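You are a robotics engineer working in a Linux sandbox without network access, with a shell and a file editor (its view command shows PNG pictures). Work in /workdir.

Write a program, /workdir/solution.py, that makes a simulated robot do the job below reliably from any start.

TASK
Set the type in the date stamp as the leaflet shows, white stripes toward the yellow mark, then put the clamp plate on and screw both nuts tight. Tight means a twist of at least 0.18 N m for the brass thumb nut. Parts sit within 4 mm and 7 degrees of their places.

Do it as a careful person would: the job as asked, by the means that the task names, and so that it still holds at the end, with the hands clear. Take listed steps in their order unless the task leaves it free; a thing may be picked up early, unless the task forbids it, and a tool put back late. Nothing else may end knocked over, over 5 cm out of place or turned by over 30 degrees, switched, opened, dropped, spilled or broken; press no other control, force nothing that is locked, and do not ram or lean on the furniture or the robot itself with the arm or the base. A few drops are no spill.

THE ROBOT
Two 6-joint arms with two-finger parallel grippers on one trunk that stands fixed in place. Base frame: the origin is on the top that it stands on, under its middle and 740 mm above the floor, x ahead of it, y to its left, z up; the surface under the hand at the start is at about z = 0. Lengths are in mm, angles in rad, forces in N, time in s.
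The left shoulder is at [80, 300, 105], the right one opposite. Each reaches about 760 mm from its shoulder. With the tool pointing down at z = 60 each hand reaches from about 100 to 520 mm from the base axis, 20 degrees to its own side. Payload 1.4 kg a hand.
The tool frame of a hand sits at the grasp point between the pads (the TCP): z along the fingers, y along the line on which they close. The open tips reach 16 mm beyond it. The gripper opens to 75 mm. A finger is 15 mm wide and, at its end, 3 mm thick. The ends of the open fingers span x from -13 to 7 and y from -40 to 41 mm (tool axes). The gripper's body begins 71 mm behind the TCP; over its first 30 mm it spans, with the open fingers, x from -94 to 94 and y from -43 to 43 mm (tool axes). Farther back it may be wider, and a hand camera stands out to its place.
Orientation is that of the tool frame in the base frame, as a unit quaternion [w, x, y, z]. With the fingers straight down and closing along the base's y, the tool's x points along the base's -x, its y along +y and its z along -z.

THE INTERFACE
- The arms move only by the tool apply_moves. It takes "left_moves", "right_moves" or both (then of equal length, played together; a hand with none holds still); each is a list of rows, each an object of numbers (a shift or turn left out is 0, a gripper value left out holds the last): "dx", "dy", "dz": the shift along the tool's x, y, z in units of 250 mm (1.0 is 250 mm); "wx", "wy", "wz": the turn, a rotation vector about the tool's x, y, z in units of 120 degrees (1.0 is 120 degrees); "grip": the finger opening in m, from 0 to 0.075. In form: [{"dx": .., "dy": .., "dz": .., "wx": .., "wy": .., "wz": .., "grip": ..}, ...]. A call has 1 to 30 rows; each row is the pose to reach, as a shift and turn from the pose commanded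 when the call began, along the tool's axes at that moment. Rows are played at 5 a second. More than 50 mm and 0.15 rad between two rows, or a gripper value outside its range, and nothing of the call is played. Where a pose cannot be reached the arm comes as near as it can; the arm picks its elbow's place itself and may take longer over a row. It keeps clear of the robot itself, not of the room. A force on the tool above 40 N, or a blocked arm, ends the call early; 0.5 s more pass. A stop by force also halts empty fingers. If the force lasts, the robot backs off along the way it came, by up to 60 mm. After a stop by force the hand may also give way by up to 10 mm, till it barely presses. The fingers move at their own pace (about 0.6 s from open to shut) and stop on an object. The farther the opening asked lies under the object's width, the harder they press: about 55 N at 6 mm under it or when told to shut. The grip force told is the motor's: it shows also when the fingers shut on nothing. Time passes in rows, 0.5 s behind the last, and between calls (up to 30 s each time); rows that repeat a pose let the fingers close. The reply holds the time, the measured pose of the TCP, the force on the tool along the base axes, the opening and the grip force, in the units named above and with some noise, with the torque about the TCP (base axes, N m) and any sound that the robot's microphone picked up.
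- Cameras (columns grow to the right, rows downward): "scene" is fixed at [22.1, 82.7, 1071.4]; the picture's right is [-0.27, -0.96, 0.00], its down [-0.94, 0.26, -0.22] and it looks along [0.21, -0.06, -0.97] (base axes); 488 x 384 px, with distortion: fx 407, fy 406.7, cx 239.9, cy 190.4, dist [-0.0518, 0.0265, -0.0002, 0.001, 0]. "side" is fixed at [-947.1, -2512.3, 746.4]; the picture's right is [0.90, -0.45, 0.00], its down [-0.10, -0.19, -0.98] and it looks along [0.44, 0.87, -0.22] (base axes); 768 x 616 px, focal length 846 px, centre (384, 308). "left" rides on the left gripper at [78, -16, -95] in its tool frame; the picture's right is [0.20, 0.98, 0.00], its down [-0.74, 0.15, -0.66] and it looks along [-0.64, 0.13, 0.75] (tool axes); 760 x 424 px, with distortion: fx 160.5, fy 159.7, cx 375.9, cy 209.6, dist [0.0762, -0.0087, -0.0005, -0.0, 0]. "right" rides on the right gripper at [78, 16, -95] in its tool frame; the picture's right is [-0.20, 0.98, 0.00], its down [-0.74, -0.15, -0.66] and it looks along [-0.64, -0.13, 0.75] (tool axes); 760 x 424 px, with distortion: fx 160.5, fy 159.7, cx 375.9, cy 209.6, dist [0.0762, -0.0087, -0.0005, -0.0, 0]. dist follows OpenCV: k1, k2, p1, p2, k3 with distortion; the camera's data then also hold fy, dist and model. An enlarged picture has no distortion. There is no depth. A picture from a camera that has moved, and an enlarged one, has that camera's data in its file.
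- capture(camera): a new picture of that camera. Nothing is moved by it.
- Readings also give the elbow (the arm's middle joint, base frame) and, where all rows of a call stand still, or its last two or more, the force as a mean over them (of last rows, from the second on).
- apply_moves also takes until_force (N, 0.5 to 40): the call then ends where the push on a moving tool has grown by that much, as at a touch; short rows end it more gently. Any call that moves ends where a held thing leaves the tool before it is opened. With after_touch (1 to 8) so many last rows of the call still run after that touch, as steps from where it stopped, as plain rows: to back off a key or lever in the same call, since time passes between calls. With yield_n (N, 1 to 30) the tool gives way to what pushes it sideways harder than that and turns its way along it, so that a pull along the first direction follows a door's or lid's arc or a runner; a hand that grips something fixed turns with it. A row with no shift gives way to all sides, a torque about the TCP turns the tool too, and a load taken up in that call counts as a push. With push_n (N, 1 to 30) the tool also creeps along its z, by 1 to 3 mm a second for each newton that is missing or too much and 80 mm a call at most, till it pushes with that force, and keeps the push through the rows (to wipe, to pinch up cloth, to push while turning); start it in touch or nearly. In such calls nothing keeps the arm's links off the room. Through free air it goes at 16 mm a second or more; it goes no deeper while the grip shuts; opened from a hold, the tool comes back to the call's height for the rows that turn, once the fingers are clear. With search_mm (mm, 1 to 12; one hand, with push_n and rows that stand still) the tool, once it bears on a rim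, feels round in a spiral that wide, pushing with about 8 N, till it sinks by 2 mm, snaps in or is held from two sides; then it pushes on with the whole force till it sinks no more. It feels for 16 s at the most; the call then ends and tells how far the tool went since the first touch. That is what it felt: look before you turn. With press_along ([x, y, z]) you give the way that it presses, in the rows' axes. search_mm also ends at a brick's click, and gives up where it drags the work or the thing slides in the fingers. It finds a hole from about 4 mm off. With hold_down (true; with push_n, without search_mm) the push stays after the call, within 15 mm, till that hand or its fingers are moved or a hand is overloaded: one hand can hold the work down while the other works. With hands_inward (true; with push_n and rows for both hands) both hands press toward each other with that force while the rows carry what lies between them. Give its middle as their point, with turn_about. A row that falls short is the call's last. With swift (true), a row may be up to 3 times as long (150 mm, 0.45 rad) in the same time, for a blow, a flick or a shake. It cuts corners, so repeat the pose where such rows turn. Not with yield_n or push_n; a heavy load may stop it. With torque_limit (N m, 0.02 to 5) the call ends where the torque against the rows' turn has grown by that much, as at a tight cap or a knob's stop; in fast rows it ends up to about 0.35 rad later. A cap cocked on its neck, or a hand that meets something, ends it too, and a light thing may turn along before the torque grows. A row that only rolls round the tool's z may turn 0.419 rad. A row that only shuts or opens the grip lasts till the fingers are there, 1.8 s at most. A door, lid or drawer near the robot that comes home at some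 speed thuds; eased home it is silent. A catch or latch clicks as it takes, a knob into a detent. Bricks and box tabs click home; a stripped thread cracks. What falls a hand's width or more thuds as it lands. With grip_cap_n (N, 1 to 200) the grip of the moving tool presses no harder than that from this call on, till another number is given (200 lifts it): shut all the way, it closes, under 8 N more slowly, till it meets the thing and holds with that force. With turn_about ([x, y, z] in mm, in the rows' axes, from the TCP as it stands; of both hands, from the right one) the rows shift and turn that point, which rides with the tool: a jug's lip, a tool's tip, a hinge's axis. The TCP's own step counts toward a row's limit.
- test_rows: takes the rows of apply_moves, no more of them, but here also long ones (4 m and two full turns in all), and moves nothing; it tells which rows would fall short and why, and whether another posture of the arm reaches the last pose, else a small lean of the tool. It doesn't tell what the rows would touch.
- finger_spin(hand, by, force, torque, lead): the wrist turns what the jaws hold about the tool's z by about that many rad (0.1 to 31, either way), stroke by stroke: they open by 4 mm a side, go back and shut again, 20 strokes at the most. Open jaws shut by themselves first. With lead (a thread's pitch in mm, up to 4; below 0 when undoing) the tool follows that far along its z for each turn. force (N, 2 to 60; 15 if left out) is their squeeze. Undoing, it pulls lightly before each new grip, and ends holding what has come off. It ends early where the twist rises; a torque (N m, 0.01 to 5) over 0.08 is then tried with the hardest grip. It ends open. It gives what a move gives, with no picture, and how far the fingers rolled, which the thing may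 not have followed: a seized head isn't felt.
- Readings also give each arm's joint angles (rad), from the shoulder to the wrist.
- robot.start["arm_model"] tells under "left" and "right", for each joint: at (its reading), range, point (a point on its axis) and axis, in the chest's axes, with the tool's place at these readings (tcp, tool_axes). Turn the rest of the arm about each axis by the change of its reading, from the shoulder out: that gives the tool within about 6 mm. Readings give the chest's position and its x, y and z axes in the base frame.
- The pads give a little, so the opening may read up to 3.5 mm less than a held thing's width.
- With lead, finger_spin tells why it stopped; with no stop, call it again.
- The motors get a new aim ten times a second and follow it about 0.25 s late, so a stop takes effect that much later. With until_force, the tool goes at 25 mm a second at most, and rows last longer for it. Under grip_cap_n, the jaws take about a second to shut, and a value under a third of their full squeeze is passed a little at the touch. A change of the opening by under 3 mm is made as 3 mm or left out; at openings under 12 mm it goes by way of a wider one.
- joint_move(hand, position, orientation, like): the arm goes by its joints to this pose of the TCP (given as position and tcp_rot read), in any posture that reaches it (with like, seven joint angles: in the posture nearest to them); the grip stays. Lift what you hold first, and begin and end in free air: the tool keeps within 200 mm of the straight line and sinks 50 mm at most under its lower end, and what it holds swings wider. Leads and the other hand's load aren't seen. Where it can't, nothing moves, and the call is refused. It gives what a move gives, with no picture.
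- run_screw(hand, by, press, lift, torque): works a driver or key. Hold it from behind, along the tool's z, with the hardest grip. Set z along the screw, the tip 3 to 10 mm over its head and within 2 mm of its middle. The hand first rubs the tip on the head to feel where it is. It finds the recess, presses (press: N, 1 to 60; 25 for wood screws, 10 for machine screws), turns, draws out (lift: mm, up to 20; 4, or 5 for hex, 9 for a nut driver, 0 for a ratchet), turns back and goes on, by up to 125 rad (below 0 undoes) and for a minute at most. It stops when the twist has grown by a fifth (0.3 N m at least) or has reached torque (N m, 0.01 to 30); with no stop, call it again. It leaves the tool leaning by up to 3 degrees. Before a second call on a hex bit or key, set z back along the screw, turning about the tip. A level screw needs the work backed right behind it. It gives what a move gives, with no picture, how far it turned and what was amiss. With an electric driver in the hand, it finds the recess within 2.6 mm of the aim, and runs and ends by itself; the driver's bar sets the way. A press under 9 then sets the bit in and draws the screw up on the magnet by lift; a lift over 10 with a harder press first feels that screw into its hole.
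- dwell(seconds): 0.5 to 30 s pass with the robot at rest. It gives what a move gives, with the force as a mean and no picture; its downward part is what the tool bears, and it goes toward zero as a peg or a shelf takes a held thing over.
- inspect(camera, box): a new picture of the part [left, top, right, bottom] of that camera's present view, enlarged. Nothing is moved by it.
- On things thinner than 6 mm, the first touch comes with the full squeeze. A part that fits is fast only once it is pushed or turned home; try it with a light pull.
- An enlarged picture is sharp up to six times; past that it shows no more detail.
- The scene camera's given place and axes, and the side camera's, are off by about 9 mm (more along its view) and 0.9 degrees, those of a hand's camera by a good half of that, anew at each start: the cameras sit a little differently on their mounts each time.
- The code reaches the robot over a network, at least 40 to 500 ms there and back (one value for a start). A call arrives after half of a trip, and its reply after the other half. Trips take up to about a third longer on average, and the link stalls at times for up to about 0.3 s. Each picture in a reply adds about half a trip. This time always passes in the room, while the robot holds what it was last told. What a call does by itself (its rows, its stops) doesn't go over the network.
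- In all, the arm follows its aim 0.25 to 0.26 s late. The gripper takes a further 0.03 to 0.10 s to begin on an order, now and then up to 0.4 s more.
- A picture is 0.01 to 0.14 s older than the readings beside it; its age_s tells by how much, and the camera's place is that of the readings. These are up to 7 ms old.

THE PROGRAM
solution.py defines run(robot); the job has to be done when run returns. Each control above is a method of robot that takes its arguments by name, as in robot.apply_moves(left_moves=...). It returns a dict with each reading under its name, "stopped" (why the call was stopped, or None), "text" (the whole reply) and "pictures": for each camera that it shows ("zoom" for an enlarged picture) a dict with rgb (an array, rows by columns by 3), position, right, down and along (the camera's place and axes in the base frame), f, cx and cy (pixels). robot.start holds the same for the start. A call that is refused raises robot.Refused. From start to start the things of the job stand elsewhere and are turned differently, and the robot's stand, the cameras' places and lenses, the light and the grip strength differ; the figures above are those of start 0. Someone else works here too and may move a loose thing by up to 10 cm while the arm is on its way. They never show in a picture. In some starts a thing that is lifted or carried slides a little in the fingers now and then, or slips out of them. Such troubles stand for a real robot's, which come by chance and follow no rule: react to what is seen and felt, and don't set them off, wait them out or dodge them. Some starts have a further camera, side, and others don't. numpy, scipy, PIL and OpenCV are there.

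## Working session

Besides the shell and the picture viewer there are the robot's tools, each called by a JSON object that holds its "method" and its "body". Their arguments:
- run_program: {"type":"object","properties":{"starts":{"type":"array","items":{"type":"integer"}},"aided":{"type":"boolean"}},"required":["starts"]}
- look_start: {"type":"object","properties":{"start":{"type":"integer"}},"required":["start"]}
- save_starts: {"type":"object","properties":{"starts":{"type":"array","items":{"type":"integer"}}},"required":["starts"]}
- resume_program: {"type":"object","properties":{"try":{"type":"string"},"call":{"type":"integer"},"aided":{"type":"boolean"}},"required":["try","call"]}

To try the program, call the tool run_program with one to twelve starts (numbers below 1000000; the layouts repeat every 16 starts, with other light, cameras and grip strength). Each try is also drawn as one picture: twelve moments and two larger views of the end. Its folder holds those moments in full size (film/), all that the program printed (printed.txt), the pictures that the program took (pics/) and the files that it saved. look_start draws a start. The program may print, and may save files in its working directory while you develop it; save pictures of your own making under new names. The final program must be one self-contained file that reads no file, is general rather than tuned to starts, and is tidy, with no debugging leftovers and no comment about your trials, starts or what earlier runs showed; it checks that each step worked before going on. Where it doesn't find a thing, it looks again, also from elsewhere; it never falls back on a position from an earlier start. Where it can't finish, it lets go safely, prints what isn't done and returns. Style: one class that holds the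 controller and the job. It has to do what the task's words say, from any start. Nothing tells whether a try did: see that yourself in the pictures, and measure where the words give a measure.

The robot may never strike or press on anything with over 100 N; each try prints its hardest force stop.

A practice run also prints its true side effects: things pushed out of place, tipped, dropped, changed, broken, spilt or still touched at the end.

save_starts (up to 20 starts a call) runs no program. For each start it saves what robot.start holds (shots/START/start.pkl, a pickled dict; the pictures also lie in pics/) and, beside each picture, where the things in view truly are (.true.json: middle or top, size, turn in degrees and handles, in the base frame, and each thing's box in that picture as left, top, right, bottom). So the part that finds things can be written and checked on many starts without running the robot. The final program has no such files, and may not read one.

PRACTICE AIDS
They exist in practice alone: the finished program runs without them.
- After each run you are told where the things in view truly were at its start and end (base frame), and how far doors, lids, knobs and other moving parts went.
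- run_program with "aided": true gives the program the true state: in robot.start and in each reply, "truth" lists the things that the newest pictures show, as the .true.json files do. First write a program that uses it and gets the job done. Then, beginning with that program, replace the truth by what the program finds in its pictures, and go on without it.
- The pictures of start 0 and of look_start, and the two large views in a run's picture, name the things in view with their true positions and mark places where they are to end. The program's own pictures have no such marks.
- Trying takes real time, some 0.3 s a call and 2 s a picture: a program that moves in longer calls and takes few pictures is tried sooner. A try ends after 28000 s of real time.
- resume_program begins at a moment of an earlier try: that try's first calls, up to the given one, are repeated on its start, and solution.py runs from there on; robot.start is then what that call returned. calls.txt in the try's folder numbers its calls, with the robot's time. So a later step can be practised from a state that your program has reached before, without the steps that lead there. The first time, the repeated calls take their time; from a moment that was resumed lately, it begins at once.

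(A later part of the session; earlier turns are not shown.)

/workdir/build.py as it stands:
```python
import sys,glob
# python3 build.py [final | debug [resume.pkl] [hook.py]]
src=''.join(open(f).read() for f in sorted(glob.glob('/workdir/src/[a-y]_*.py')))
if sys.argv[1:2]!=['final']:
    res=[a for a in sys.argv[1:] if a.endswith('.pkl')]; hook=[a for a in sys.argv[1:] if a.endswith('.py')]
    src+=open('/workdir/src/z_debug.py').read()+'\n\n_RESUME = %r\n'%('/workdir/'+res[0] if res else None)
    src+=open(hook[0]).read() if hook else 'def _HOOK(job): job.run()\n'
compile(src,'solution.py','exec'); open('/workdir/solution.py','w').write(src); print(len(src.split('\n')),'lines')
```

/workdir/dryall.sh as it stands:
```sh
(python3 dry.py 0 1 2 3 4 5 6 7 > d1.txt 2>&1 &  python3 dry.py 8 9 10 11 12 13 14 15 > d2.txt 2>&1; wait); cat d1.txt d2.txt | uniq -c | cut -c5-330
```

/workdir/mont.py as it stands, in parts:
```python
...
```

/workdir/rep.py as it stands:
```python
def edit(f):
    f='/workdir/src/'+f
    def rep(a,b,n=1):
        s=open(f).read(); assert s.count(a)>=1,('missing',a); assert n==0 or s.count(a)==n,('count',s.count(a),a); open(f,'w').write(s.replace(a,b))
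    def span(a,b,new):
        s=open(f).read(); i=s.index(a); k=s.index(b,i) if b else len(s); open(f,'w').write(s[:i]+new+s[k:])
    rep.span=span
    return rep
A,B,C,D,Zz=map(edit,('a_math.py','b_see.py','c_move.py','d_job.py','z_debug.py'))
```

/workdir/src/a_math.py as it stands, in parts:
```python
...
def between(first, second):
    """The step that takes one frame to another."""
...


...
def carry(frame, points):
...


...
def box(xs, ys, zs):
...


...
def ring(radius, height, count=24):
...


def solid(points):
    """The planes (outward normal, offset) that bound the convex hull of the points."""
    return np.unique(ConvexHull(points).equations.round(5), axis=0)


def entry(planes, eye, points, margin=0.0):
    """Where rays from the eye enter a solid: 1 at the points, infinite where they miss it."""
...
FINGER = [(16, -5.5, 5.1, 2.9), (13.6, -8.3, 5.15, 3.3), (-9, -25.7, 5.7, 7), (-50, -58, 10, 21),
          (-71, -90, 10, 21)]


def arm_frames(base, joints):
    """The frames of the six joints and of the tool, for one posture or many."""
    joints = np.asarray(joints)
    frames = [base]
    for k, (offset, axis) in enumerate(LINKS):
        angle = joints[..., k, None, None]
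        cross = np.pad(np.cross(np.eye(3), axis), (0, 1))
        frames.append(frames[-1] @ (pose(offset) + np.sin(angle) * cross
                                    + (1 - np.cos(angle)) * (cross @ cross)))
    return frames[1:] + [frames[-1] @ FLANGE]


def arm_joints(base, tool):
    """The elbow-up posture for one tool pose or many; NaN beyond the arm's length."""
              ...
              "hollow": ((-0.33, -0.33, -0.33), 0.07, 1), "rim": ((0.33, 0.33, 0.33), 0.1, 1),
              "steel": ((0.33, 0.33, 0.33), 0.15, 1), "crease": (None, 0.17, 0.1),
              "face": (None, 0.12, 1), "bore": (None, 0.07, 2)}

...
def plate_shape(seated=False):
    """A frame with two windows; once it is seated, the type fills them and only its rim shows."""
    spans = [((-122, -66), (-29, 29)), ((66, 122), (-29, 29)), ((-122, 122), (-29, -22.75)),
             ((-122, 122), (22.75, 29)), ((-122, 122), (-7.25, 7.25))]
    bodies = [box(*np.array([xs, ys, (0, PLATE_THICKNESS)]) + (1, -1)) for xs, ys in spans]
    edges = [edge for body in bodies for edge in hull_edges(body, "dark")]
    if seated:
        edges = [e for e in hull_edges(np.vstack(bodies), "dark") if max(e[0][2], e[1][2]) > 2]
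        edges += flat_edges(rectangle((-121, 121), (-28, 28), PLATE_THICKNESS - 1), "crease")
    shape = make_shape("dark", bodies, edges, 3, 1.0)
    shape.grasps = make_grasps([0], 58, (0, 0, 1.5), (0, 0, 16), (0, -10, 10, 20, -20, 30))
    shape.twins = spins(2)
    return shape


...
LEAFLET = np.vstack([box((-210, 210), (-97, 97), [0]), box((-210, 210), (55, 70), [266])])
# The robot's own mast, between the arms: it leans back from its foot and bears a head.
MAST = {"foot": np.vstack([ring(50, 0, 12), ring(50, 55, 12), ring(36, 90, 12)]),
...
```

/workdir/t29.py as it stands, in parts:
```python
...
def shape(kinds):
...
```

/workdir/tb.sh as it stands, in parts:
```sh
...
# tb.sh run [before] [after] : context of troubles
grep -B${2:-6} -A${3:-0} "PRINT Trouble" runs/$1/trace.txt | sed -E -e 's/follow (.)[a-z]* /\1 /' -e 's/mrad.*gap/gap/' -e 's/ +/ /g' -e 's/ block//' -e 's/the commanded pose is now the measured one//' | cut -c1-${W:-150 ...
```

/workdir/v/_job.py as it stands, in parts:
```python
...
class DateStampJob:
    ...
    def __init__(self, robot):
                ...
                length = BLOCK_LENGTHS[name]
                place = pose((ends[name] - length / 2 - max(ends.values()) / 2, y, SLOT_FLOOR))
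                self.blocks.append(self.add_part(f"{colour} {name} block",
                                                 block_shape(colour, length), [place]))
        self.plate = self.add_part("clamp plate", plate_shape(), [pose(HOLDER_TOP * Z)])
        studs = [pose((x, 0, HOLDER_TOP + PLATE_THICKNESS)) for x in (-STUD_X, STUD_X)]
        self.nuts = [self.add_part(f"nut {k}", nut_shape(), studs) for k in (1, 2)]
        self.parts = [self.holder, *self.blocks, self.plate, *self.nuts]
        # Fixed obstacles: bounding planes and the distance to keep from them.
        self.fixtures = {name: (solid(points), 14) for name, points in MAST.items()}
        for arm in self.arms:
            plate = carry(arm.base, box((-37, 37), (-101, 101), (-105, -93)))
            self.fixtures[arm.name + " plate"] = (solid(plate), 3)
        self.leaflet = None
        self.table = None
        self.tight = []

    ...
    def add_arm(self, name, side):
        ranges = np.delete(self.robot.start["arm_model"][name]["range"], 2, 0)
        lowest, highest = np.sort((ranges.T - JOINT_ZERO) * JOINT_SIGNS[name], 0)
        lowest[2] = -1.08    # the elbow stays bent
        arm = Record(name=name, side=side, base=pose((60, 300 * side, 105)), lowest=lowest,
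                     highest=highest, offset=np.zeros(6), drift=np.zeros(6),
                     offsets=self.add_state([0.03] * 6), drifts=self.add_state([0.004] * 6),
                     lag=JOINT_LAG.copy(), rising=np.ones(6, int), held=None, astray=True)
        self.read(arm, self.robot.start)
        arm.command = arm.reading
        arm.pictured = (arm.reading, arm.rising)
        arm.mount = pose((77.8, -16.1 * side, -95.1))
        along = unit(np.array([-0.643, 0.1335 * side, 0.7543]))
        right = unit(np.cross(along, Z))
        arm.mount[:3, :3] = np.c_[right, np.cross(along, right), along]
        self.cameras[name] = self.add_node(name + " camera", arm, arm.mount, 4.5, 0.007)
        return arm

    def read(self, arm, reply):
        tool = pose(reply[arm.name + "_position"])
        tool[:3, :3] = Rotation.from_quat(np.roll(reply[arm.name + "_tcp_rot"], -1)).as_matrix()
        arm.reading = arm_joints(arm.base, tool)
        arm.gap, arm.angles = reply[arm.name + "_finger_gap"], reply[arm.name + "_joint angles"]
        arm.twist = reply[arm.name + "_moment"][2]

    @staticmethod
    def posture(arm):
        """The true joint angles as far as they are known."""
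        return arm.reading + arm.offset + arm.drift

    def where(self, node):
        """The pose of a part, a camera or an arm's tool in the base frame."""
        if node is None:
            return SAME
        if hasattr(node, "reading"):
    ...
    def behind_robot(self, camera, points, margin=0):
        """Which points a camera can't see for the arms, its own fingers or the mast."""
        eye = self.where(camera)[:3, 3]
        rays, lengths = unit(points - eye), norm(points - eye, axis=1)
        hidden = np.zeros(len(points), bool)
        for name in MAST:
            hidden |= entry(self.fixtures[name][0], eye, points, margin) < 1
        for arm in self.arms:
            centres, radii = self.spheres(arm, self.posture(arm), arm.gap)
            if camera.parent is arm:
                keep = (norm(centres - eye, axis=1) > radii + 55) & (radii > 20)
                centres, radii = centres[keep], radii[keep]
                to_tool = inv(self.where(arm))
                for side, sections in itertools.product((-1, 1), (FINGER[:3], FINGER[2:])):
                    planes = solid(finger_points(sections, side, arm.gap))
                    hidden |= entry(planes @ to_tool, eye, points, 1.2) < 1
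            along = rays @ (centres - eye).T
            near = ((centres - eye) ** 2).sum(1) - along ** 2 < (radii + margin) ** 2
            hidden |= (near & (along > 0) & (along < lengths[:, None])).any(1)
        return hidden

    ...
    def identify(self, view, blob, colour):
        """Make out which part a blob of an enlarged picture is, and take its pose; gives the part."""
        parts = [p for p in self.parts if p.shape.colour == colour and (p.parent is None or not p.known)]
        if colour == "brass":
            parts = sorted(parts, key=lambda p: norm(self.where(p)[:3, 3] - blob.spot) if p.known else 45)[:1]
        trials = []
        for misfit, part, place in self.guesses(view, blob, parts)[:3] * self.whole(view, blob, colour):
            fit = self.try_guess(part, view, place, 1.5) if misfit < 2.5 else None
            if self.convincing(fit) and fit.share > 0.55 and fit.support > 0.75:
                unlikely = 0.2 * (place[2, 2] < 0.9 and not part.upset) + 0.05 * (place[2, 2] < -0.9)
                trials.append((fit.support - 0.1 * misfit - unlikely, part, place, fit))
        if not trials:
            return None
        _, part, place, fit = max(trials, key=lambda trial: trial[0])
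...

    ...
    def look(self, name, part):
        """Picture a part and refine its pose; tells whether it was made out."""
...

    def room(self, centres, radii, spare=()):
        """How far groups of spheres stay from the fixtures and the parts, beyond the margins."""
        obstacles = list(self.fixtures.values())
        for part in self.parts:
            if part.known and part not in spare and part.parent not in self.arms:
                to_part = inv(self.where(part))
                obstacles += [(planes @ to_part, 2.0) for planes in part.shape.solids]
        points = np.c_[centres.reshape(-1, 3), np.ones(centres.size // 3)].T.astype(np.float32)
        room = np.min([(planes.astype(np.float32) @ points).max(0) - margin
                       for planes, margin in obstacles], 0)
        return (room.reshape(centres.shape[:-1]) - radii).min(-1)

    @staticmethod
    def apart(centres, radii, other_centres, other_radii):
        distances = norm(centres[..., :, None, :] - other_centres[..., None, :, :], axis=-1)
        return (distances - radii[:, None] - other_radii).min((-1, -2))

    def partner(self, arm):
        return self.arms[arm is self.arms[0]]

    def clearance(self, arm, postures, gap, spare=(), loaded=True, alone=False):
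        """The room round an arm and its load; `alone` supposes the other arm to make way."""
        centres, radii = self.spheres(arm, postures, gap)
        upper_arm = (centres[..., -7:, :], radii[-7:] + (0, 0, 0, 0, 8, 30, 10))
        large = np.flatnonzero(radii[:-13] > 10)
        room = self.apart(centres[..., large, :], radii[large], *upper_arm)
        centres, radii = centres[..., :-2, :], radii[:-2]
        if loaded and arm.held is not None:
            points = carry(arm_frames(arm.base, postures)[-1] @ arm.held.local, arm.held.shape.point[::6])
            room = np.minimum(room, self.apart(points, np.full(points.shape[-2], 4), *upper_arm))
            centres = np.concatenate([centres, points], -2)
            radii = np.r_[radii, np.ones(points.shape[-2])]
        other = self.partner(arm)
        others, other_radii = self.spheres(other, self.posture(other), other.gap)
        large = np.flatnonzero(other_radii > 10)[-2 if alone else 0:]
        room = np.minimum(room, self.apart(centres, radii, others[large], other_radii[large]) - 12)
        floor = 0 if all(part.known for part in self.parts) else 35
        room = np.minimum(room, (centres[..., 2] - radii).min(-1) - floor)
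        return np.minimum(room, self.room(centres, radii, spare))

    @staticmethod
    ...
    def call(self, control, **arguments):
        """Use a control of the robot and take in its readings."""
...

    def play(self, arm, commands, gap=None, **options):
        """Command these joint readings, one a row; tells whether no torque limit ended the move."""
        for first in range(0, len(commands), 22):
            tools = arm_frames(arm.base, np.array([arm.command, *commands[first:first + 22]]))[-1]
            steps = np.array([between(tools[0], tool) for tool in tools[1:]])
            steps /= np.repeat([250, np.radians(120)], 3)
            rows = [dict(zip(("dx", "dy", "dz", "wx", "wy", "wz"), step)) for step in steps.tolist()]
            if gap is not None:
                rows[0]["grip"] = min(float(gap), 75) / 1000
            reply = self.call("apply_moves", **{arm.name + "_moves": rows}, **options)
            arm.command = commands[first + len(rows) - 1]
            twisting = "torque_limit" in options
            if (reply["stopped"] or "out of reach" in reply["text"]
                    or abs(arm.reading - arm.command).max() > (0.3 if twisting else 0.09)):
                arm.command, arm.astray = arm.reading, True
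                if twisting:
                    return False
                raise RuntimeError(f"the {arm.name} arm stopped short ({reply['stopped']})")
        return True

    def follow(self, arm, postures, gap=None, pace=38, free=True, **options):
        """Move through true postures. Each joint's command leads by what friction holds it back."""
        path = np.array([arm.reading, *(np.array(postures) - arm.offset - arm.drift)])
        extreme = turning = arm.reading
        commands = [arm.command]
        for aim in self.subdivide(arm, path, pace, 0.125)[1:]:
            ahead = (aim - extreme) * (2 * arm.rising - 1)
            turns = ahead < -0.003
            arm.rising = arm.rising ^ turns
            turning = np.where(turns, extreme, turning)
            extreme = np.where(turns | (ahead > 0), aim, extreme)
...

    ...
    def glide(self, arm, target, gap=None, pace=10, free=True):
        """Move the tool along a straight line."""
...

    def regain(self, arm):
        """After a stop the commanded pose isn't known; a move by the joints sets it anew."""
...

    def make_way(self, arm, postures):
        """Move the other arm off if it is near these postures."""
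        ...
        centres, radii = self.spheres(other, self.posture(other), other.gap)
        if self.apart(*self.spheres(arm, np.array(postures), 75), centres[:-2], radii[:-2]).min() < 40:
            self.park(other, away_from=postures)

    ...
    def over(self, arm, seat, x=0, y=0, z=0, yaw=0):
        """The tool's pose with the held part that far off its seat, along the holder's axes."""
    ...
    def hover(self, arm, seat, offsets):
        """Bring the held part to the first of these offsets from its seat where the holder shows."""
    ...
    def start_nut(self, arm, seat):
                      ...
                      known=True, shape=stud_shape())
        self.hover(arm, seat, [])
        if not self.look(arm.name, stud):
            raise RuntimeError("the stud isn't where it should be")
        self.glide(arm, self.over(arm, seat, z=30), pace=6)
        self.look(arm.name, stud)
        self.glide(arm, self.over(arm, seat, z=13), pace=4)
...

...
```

View /workdir/v/m.png

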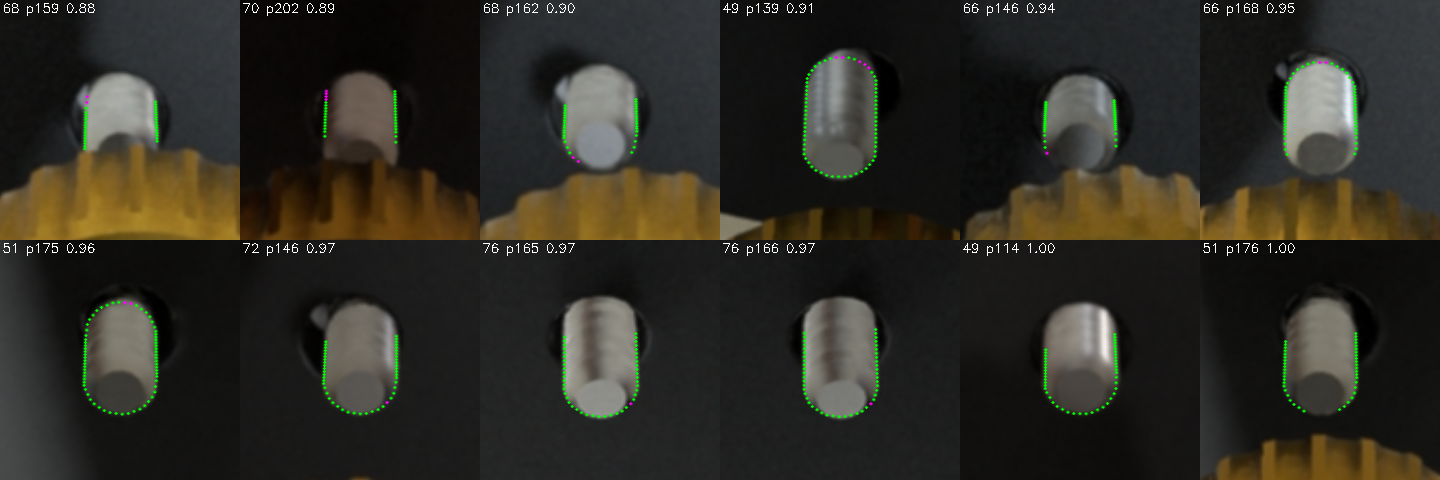

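```bash
cd /workdir && python3 - <<'E'
from rep import *
A("""              "steel": ((0.33, 0.33, 0.33), 0.15, 1), "crease": (None, 0.17, 0.1),
              "face": (None, 0.12, 1), "bore": (None, 0.07, 2)}""","""              "steel": ((0.33, 0.33, 0.33), 0.15, 1), "face": (None, 0.12, 1),
              "bore": (None, 0.07, 2)}""")
A('PLATE_THICKNESS - 1), "crease")','PLATE_THICKNESS - 1), "face")')
A("""def solid(points):""","""def apart(centres, radii, other_centres, other_radii):
    \"\"\"The least distance between two groups of spheres, for one such pair or many.\"\"\"
    distances = norm(centres[..., :, None, :] - other_centres[..., None, :, :], axis=-1)
    return (distances - radii[:, None] - other_radii).min((-1, -2))


def outside(obstacles, centres, radii):
    \"\"\"How far groups of spheres stay out of solids that are given as (planes, margin).\"\"\"
    points = np.c_[centres.reshape(-1, 3), np.ones(centres.size // 3)].T.astype(np.float32)
    room = np.min([(planes.astype(np.float32) @ points).max(0) - margin
                   for planes, margin in obstacles], 0)
    return (room.reshape(centres.shape[:-1]) - radii).min(-1)


def solid(points):""")
B("""                unlikely = 0.2 * (place[2, 2] < 0.9 and not part.upset) + 0.05 * (place[2, 2] < -0.9)
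""","""                unlikely = 0.2 * (place[2, 2] < 0.9 and not part.upset)
                if place[2, 2] < -0.9:    # upside down, a nut shows all the same edges, and its hub
                    unlikely += -0.5 if part in self.nuts else 0.05
""")
B("""        # Fixed obstacles: bounding planes and the distance to keep from them.
        self.fixtures = {name: (solid(points), 14) for name, points in MAST.items()}
        for arm in self.arms:
            plate = carry(arm.base, box((-37, 37), (-101, 101), (-105, -93)))
            self.fixtures[arm.name + " plate"] = (solid(plate), 3)
""","""        # Fixed obstacles: bounding planes and the distance to keep from them.
        self.mast = [(solid(points), 16) for points in MAST]
        self.body = self.mast + [(solid(carry(arm.base, BASE_PLATE)), 3) for arm in self.arms]
        self.fixtures = {}
""")
B("""        for name in MAST:
            hidden |= entry(self.fixtures[name][0], eye, points, margin) < 1""","""        for planes, _ in self.mast:
            hidden |= entry(planes, eye, points, margin) < 1""")
B("held=None, astray=True)","held=None, astray=True,\n                     refusals=[])")
A.span("# The robot's own mast","","")
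A("""def arm_frames(""",'''def arm_frames(''')
s=open('src/a_math.py').read()
s=s.replace("""          (-71, -90, 10, 21)]
""","""          (-71, -90, 10, 21)]
# The mast between the arms leans back from its foot and bears a head.
MAST = [np.vstack([ring(50, 0, 12), ring(50, 55, 12), ring(36, 90, 12)]),
        np.vstack([ring(20, 90, 8), ring(20, 545, 8) - 180 * X]),
        np.vstack([ring(20, 545, 8) - 180 * X, box((-200, -80), (-40, 40), (625, 710))])]
BASE_PLATE = box((-37, 37), (-101, 101), (-105, -93))
# How far the robot keeps a hand from the spheres of an upper arm, from the elbow down to the foot.
GUARDS = np.array([0, 0, 0, 0, 8, 34, 20])
""")
open('src/a_math.py','w').write(s+"\n\n")
C.span("    def room(self","    @staticmethod\n    def leeway",'''    def room(self, centres, radii, spare=()):
        """How far groups of spheres stay from the fixtures and the parts, beyond the margins."""
        obstacles = [(planes, 3) for planes, _ in self.body] + list(self.fixtures.values())
        for part in self.parts:
            if part.known and part not in spare and part.parent not in self.arms:
                to_part = inv(self.where(part))
                obstacles += [(planes @ to_part, 2.0) for planes in part.shape.solids]
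        return outside(obstacles, centres, radii)

    def partner(self, arm):
        return self.arms[arm is self.arms[0]]

    def own_clearance(self, arm, postures, gap, alone=False):
        """The room between an arm and the rest of the robot, which judges that by its readings."""
        centres, radii = self.spheres(arm, postures - arm.offset, gap)
        hand = np.flatnonzero(radii[:-13] > 10)
        room = apart(centres[..., hand, :], radii[hand], centres[..., -7:, :], radii[-7:] + GUARDS)
        centres, radii = centres[..., :-2, :], radii[:-2]
        other = self.partner(arm)
        others, other_radii = self.spheres(other, other.reading, other.gap)
        large = np.flatnonzero(other_radii > 10)[-2 if alone else 0:]
        guards = np.maximum(np.pad(GUARDS, (len(other_radii) - 7, 0)), 22)
        room = np.minimum(room, apart(centres, radii, others[large], (other_radii + guards)[large]))
        room = np.minimum(room, outside(self.body, centres, radii))
        for posture, excess in arm.refusals:
            room = room - excess * np.exp(-np.square(postures - posture).sum(-1) / 0.3)
        return room

    def clearance(self, arm, postures, gap, spare=(), loaded=True, alone=False):
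        """The room round an arm and its load; `alone` supposes the other arm to make way."""
        room = self.own_clearance(arm, postures, gap, alone)
        centres, radii = self.spheres(arm, postures, gap)
        upper_arm = (centres[..., -7:, :], radii[-7:])
        centres, radii = centres[..., :-2, :], radii[:-2]
        if loaded and arm.held is not None:
            tools = arm_frames(arm.base, postures)[-1]
            points = carry(tools @ arm.held.local, arm.held.shape.point[::6])
            small = np.ones(points.shape[-2])
            other = self.partner(arm)
            others, other_radii = self.spheres(other, self.posture(other), other.gap)
            for spheres in (upper_arm, (others[-2 * alone:], other_radii[-2 * alone:] + 8)):
                room = np.minimum(room, apart(points, 4 * small, *spheres))
            centres, radii = np.concatenate([centres, points], -2), np.r_[radii, small]
        floor = 0 if all(part.known for part in self.parts) else 35
        room = np.minimum(room, (centres[..., 2] - radii).min(-1) - floor)
        return np.minimum(room, self.room(centres, radii, spare))

''')
C("self.apart(","apart(",0)
C.span("    def play(self","    def follow(",'''    def play(self, arm, commands, gap=None, **options):
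        """Command these joint readings, one a row; tells whether no torque limit ended the move."""
        twisting = "torque_limit" in options
        for first in range(0, len(commands), 22):
            path = np.array([arm.command, *commands[first:first + 22]])
            tools = arm_frames(arm.base, path)[-1]
            steps = np.array([between(tools[0], tool) for tool in tools[1:]])
            steps /= np.repeat([250, np.radians(120)], 3)
            rows = [dict(zip(("dx", "dy", "dz", "wx", "wy", "wz"), step)) for step in steps.tolist()]
            if gap is not None:
                rows[0]["grip"] = min(float(gap), 75) / 1000
            reply = self.call("apply_moves", **{arm.name + "_moves": rows}, **options)
            arm.command = path[-1]
            if (reply["stopped"] or "out of reach" in reply["text"]
                    or abs(arm.reading - arm.command).max() > (0.3 if twisting else 0.09)):
                arm.command, arm.astray = arm.reading, True
                if "would meet" in reply["text"]:
                    self.shy_away(arm, path)
                elif twisting:
                    return False
                raise RuntimeError(f"the {arm.name} arm stopped short")
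        return True

    def shy_away(self, arm, path):
        """The robot wouldn't come closer to itself: note the place, and go back a little."""
        here = self.posture(arm)
        arm.refusals.append((here, max(self.own_clearance(arm, here, arm.gap), 0) + 5))
        self.regain(arm, path[max(norm(path - arm.reading, axis=1).argmin() - 2, 0)])

''')
C.span("    def regain(","    def make_way(",'''    def regain(self, arm, readings=None):
        """After a stop the commanded pose isn't known; a move by the joints sets it anew."""
        if arm.astray:
            tool = arm_frames(arm.base, arm.reading if readings is None else readings)[-1]
            self.call("joint_move", hand=arm.name, position=tool[:3, 3].tolist(), like=list(arm.angles),
                      orientation=np.roll(Rotation.from_matrix(tool[:3, :3]).as_quat(), 1).tolist())
            arm.command, arm.astray = arm_joints(arm.base, tool), False

''')
C("radii[:-2]).min() < 40:","radii[:-2]).min() < 50:")
D("""        self.hover(arm, seat, [])
        if not self.look(arm.name, stud):
            raise RuntimeError("the stud isn't where it should be")
        self.glide(arm, self.over(arm, seat, z=30), pace=6)
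""","""        back = -(seat @ inv(nut.local))[:3, 2]
        offset = self.hover(arm, seat, [44 * back])
        if not self.look(arm.name, stud):
            raise RuntimeError("the stud isn't where it should be")
        self.glide(arm, self.over(arm, seat, *0.8 * offset), pace=6)
""")
E
tail -8 src/a_math.py; grep -n "MAST\|fixtures" dry.py sn.py src/*.py | cut -c1-120
```

```text
    sheet = [point for row, z, weights in rows for point in lattice(row, [0.59 * z - 96], z, weights)]
    return np.array(sheet + lattice(xs, [-114], 0, (-1.4, 0))
                    + lattice((-232, 232), (-95, -70), 0, (-1.6, 0)))


LEAFLET = np.vstack([box((-210, 210), (-97, 97), [0]), box((-210, 210), (55, 70), [266])])


dry.py:51:    obs=dict(j.fixtures)
sn.py:13:    j.fixtures.update({n:(J.solid(p),14) for n,p in J.MAST.items()})
src/a_math.py:116:MAST = [np.vstack([ring(50, 0, 12), ring(50, 55, 12), ring(36, 90, 12)]),
src/b_see.py:27:        self.mast = [(solid(points), 16) for points in MAST]
src/b_see.py:29:        self.fixtures = {}
src/b_see.py:243:        if "leaflet" in self.fixtures:
src/b_see.py:244:            hidden |= entry(self.fixtures["leaflet"][0], eye, points) < 1
src/b_see.py:407:            printed = entry(self.fixtures["leaflet"][0], eye, spot[None], -8)[0] < 1
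src/b_see.py:544:        self.fixtures["leaflet"] = (solid(LEAFLET) @ inv(place), 12)
src/b_see.py:545:        self.fixtures["wall"] = (np.array([[0, -1, 0, 100]]) @ inv(place), 12)
src/b_see.py:551:            self.fixtures[name] = (np.r_[-way, (points @ way).max() + 150][None], 5)
src/c_move.py:5:        """How far groups of spheres stay from the fixtures and the parts, beyond the margins."""
src/c_move.py:6:        obstacles = [(planes, 3) for planes, _ in self.body] + list(self.fixtures.values())
```

```bash
cd /workdir && sed -i 's/    obs=dict(j.fixtures)/    obs=dict(j.fixtures); obs.update({"body%d"%k:b for k,b in enumerate(j.body)})/' dry.py && sed -i 's/    j.fixtures.update({n:(J.solid(p),14) for n,p in J.MAST.items()})/    j.mast=j.body=[(J.solid(p),14) for p in J.MAST]/' sn.py && python3 build.py && time bash dryall.sh | grep -v "The type is set"
```

```text
2018 lines
  1 0 sim 392 cpu 10 17 redday:r24 redday:r0 redmon:l0 redyea:r0 redyea:r0 redwor:l0 blueda:r0 bluemo:r0 blueye:l0 bluewo:r0 clampp:r0 nut1:r0 r27/0 r36/0 nut2:r0 r27/0 r35/0
  1 1 sim 370 cpu 6 16 redday:r0 redmon:l0 redyea:r0 redwor:r12 blueda:l0 bluemo:r0 blueye:r0 bluewo:r0 bluewo:r0 clampp:l0 nut1:l0 l27/0 r36/0 nut2:r0 r27/0 r35/0
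  1 2 sim 354 cpu 8 16 redday:l0 redmon:l0 redyea:l0 redwor:l0 blueda:l42 blueda:l0 bluemo:l0 blueye:l11 bluewo:l0 clampp:l0 nut1:l0 l27/0 l35/0 nut2:l0 l27/0 l35/0
  1 Trouble: the left arm stopped short.
  2 Trouble: there is no room to take the nut 2.
  1 3 sim 486 cpu 57 24 redday:l0 redmon:r24 redmon:l0 redyea:l24 redyea:l0 redwor:r42 redwor:l0 blueda:l0 bluemo:r12 bluemo:l0 DRAG:l40 [-57.  57.  -0.] blueye:l42 blueye:l0 bluewo:l12 clampp:r20 nut1:r0 r27/0 l35/0 nut2:l0 nut2:l0 nut2:l0 nut2:l12 l27/11 l36/0
  1 4 sim 353 cpu 6 16 redday:l0 redmon:l12 redyea:l0 redwor:l24 redwor:l0 blueda:l0 bluemo:l11 blueye:l0 bluewo:l11 clampp:l0 nut1:l0 l27/0 l36/0 nut2:l0 l27/0 l35/0
  1 5 sim 421 cpu 12 18 redday:r0 redmon:l0 redyea:r11 redwor:l0 redwor:l0 blueda:l11 bluemo:r0 blueye:r24 blueye:r0 bluewo:r0 clampp:r0 nut1:l0 l27/0 l36/0 nut2:r34 nut2:r0 r22/0 r35/0
  1 6 sim 390 cpu 5 17 redday:l0 redmon:l0 redyea:l42 redyea:l0 redwor:l0 blueda:l0 bluemo:l0 blueye:l0 bluewo:l24 bluewo:l0 clampp:l0 nut1:l0 l27/0 l35/0 nut2:l0 l27/0 l35/0
  1 7 sim 464 cpu 16 21 redday:r0 redmon:l12 redyea:r0 redyea:r11 redwor:r42 redwor:r0 blueda:l11 bluemo:r12 bluemo:r11 blueye:l42 blueye:r11 bluewo:r0 clampp:r0 DRAG:l54 [-74.  31.  -0.] nut1:l42 nut1:r0 r27/0 r35/0 nut2:r24 r18/24 r18/24
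  1 8 sim 408 cpu 16 19 redday:r11 redday:l0 redmon:l0 redyea:l0 redyea:l0 redwor:l0 blueda:l11 bluemo:l0 blueye:l24 blueye:l0 bluewo:l0 bluewo:l0 clampp:l0 nut1:l0 l27/0 l36/0 nut2:l11 l7/11 l7/11
  1 9 sim 376 cpu 17 18 redday:l12 redmon:l24 redmon:l0 redyea:r0 redyea:l0 redwor:l0 blueda:l0 bluemo:l0 blueye:l42 blueye:l0 bluewo:l0 clampp:l0 nut1:l0 l27/0 l35/0 nut2:l24 l9/23 l9/24
  1 10 sim 350 cpu 5 16 redday:l0 redmon:l0 redyea:l0 redwor:l11 blueda:l24 blueda:l0 bluemo:l0 blueye:l11 bluewo:l0 clampp:l0 nut1:l0 l27/0 l35/0 nut2:l0 l27/0 l36/0
  1 11 sim 406 cpu 12 18 redday:r42 redday:l0 redmon:l0 redyea:r11 redyea:l0 redwor:l0 blueda:l0 bluemo:l0 blueye:l11 bluewo:r12 bluewo:l0 clampp:l0 nut1:l0 l27/0 l35/0 nut2:l0 l27/0 l35/0
  1 12 sim 368 cpu 9 15 redday:r11 redmon:r0 redyea:r0 redwor:r0 blueda:l0 bluemo:l0 blueye:l0 bluewo:r0 clampp:l0 nut1:l0 l13/0 l13/0 nut2:r0 r27/0 r36/0
  1 13 sim 376 cpu 10 16 redday:l0 redmon:l24 redmon:l0 redyea:l0 redwor:l0 blueda:l0 bluemo:l0 blueye:l0 bluewo:l0 clampp:l0 nut1:l0 l27/0 l35/0 nut2:l11 l27/12 l36/0
  1 14 sim 426 cpu 19 18 redday:l34 redday:l0 redmon:l0 redyea:l0 redwor:l12 blueda:l42 blueda:l0 bluemo:r11 bluemo:l0 blueye:l0 bluewo:l0 clampp:l0 nut1:l24 l27/24 l35/0 nut2:l0 l27/0 l35/0
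  1 15 sim 364 cpu 8 16 redday:l0 redmon:l0 redyea:l0 redwor:l0 blueda:l0 bluemo:l0 blueye:l42 blueye:l0 bluewo:l11 clampp:l0 nut1:l0 l27/0 l36/0 nut2:l0 l27/0 l35/0
real	2m0.970s
user	3m48.741s
sys	0m5.105s
```

```bash
cd /workdir && for r in 66 68 70 64 69; do echo == $r; grep -B7 "wasn't gripped\|doesn't go into\|block isn't where\|didn't take" runs/032_start$r/trace.txt | grep -v "recover\|identify\|stopped short" | sed -E -e 's/follow (.)[a-z]* /\1 /' -e 's/mrad.*gap/gap/' -e 's/ +/ /g' -e 's/ block//' | cut -c1-125 | head -34; done
```

```text
== 66
 244 p115 258.7 look left blue year True [ 541.6 345.1 -0.3 -0.1 0.2 -139.7] facing 2.0
 244 p115 258.7 settle left [-0.8 0.2 0.6] [-0.2 -0.2 -0.2] lag [ -3. -13. -6. 7. -11. -3.]
 245 p115 260.4 l [536.6 338.3 39.4] err [ 1.4 -1.2 1.1] gap 30.2 F [6.0, 1.1, 0.9] M 0.02
 246 p115 262.0 l [536.7 340.1 28.2] err [ 0.1 -0.7 -1.2] gap 30.2 F [7.5, -0.3, 1.8] M 0.04
 246 p115 262.0 settle left [-0.6 0.6 -1.1] [-0.1 0. -0.1] lag [ -4. -13. -2. 2. -9. -8.]
 247 p115 263.1 grip left 0 16.6
 248 p115 265.1 grip left 30 30.2
 248 p115 265.1 PRINT Trouble: the blue year wasn't gripped as planned.
== 68
 146 p83 177.2 look left red word True [496.9 555.3 0.1 0.2 0. 69.6] facing 1.0
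 146 p83 177.2 settle left [-0.8 0.3 3. ] [-0.3 -0. 0. ] lag [ -4. -18. 2. 2. -8. -7.]
 147 p83 179.3 l [491.7 543.3 39.2] err [-1.3 -1.2 2.6] gap 30.1 F [-3.0, -1.9, 0.7] M 0.01
 148 p83 181.0 l [494.6 547. 27.2] err [ 0.3 -0.9 -1.2] gap 30.1 F [0.9, 0.1, 0.4] M -0.01
 148 p83 181.0 settle left [-1.2 0.6 -0.8] [ 0.2 -0.2 -0.1] lag [ -6. -9. 3. 11. -4. -10.]
 149 p83 182.4 grip left 0 16.8
 150 p83 183.7 grip left 30 29.7
 150 p83 183.7 PRINT Trouble: the red word wasn't gripped as planned.
--
 377 p159 503.6 settle left [ 0.1 -0.3 -0.5] [ 0.2 -0. 0.1] lag [ 0. 16. -7. 10. 15. 5.]
 378 p159 505.2 l [382.5 267.7 68.3] err [-1. -0.4 -0.3] gap 24.8 F [0.0, 0.3, 1.2] M -0.01
 378 p159 505.2 miss nut 1 [ 1.19 -0.38 4.74 -0.16 -0.26 -0.04]
 379 p159 508.9 l [385.3 267.7 66.7] err [1. 0.9 0.1] gap 24.8 F [-3.8, 0.6, -1.7] M 0.04
 380 p159 512.2 l [382.7 265.3 66.6] err [-0.7 0.2 0.1] gap 24.8 F [5.1, -0.2, 0.5] M 0.07
 380 p159 512.2 TURN False 27 twist 0.07 [0.1, 0.04, 0.07] z 25.3
 381 p159 513.4 l [383.3 266.3 73. ] err [0.6 1. 0.4] gap 24.8 F [4.1, -1.4, -1.4] M 0.08
 381 p159 513.4 PRINT Trouble: nut 1 didn't take the thread.
--
 392 p163 530.2 settle left [ 0.3 -0.2 -1. ] [ 0.2 -0. -0. ] lag [-7. -6. 12. 5. 11. -8.]
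 393 p163 531.7 l [382.4 269.2 68.2] err [-0.8 0.6 0.7] gap 24.8 F [0.8, -0.7, 1.0] M 0.06
 393 p163 531.7 miss nut 1 [ 0.32 -0.94 5.73 0.08 -0.14 -0.21]
 394 p163 535.5 l [381.9 268.6 66.3] err [ 1.9 -0.9 -0.2] gap 24.8 F [0.1, 0.3, 0.2] M 0.06
 395 p163 538.8 l [383.3 268.9 65.6] err [ 3. -2.7 -0.6] gap 24.8 F [1.4, -1.5, -1.2] M 0.1
 395 p163 538.8 TURN False 27 twist 0.1 [0.1, 0.06, 0.1] z 24.3
 396 p163 539.9 l [386.2 268.2 72.1] err [ 2.9 -0.7 0.5] gap 24.8 F [-1.6, -1.1, -1.9] M 0.06
 396 p163 539.9 PRINT Trouble: nut 1 didn't take the thread.
== 70
 65 p53 40.2 plan red day ('left', array([ -5., -0., 31., 0., 180., 0.]), 14)
 65 p53 40.2 > pick red day
 65 p53 40.2 > park right
 66 p53 42.1 r [ 306.5 -262.6 385.9] err [-2.4 -0.2 1.2] gap 19.6 F [-0.3, 1.4, -7.6] M -0.04
 67 p53 45.3 l [122.8 -73.6 73.8] err [0.2 0.6 0.8] gap 30.4 F [0.3, 4.9, -1.5] M -0.09
 68 p54 45.3 fit red day left sup 0.00 share 1.00 surp 0.0 [ 0. 0. 0. -0. 0. -0.]
 68 p54 45.3 look left red day False [125.1 -78.5 -0. -0.1 0.1 -59. ] facing 1.0
 68 p54 45.3 PRINT Trouble: the red day isn't where it was.
--
 190 p106 166.2 INSTALL red word call 190 offsets [array([-0.7, 0.4, -0.5, -0.9, 0.3, 0.6]), array([-0.5, 0.3, 0.5, 0.8, -2.8
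 190 p106 166.2 plan red word ('left', array([ -0. , 9.7, 8.3, 37.5, -37.5, 84.2]), 46)
 190 p106 166.2 > pick red word
 191 p106 170.4 l [295.6 266.7 51.4] err [-1.1 0.8 -1.5] gap 62.1 F [-2.0, 0.9, -0.7] M 0.04
 192 p107 170.4 fit red word left sup 0.58 share 1.00 surp 1.0 [-1.2 -0.8 1.2 0. -0.4 0.2]
 192 p107 170.4 look left red word False [319. 300.2 33.1 172.5 -51.2 0. ] facing 1.0
 192 p107 170.4 PRINT Trouble: the red word isn't where it was.
--
 401 p173 383.2 miss blue word [ 0.69 0.91 9.01 0.23 -0.06 -0.14]
 402 p173 387.6 l [209.8 50.6 60.2] err [ 1.5 -3. 4.7] gap 13.1 F [3.1, -2.3, 4.6] M 0.0
 402 p173 387.6 miss blue word [ 1.04 3.67 9.16 0.74 -0.02 -0.24]
 403 p173 391.4 l [210.7 51.2 60. ] err [ 2.5 -2.5 4.4] gap 13.1 F [0.7, -1.9, 6.3] M 0.03
 403 p173 391.4 miss blue word [-0.09 3.87 8.88 0.79 0.08 0.23]
 405 p173 397.4 l [211.7 50.8 60.3] err [ 3.5 -2.8 4.7] gap 13.1 F [0.4, -2.5, 3.6] M 0.09
 405 p173 397.4 miss blue word [-0.36 4.95 9.17 1.02 -0.26 0.48]
 405 p173 397.4 PRINT Trouble: the blue word doesn't go into its slot.
--
 476 p194 474.7 miss nut 1 [-2.81 -0.69 9.12 -0.32 0.59 -0.21]
 477 p194 478.3 r [176.1 3.9 65.9] err [0.4 2.4 4.1] gap 24.9 F [0.5, 3.3, 1.4] M 0.02
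 477 p194 478.3 miss nut 1 [-2.1 -1.51 9.12 -0.23 0.51 0.25]
 478 p194 481.8 r [177.8 4. 65.3] err [ 1.2 -0.5 1.1] gap 24.9 F [-3.1, -7.6, -3.2] M 0.09
 479 p194 485.0 r [177.5 3.9 64.7] err [ 0.4 -0.1 0.8] gap 24.9 F [1.6, 4.4, 1.4] M 0.05
 479 p194 485.0 TURN False 27 twist 0.05 [0.1, 0.09, 0.05] z 18.4
 480 p194 485.8 r [178.1 2.4 69.8] err [ 0.6 -1.6 -0.9] gap 24.9 F [-0.1, 0.1, -2.3] M 0.01
 480 p194 485.8 PRINT Trouble: nut 1 didn't take the thread.
== 64
 74 p60 41.7 > set_type
 74 p60 41.7 INSTALL red day call 74 offsets [array([2.7, 0.2, 0.5, 2.7, 0.7, 0.8]), array([ 0.5, -1. , 0.4, -1.1, -0.9, -0.7
 74 p60 41.7 plan red day ('right', array([ -1.6, -0. , 34.8, 168. , -0. , 64.5]), 14)
 74 p60 41.7 > pick red day
 75 p60 45.3 r [ 171.2 -273.4 64.5] err [ 0.1 -0.3 -1.5] gap 29.9 F [-0.8, -1.4, 0.6] M -0.09
 76 p61 45.3 fit red day right sup 0.00 share 0.97 surp 0.0 [ 0. 0. 0. 0. 0. -0.]
 76 p61 45.3 look right red day False [ 158.9 -300.2 0.1 0.1 -0.2 -114.5] facing 4.0
 76 p61 45.3 PRINT Trouble: the red day isn't where it was.
== 69
```

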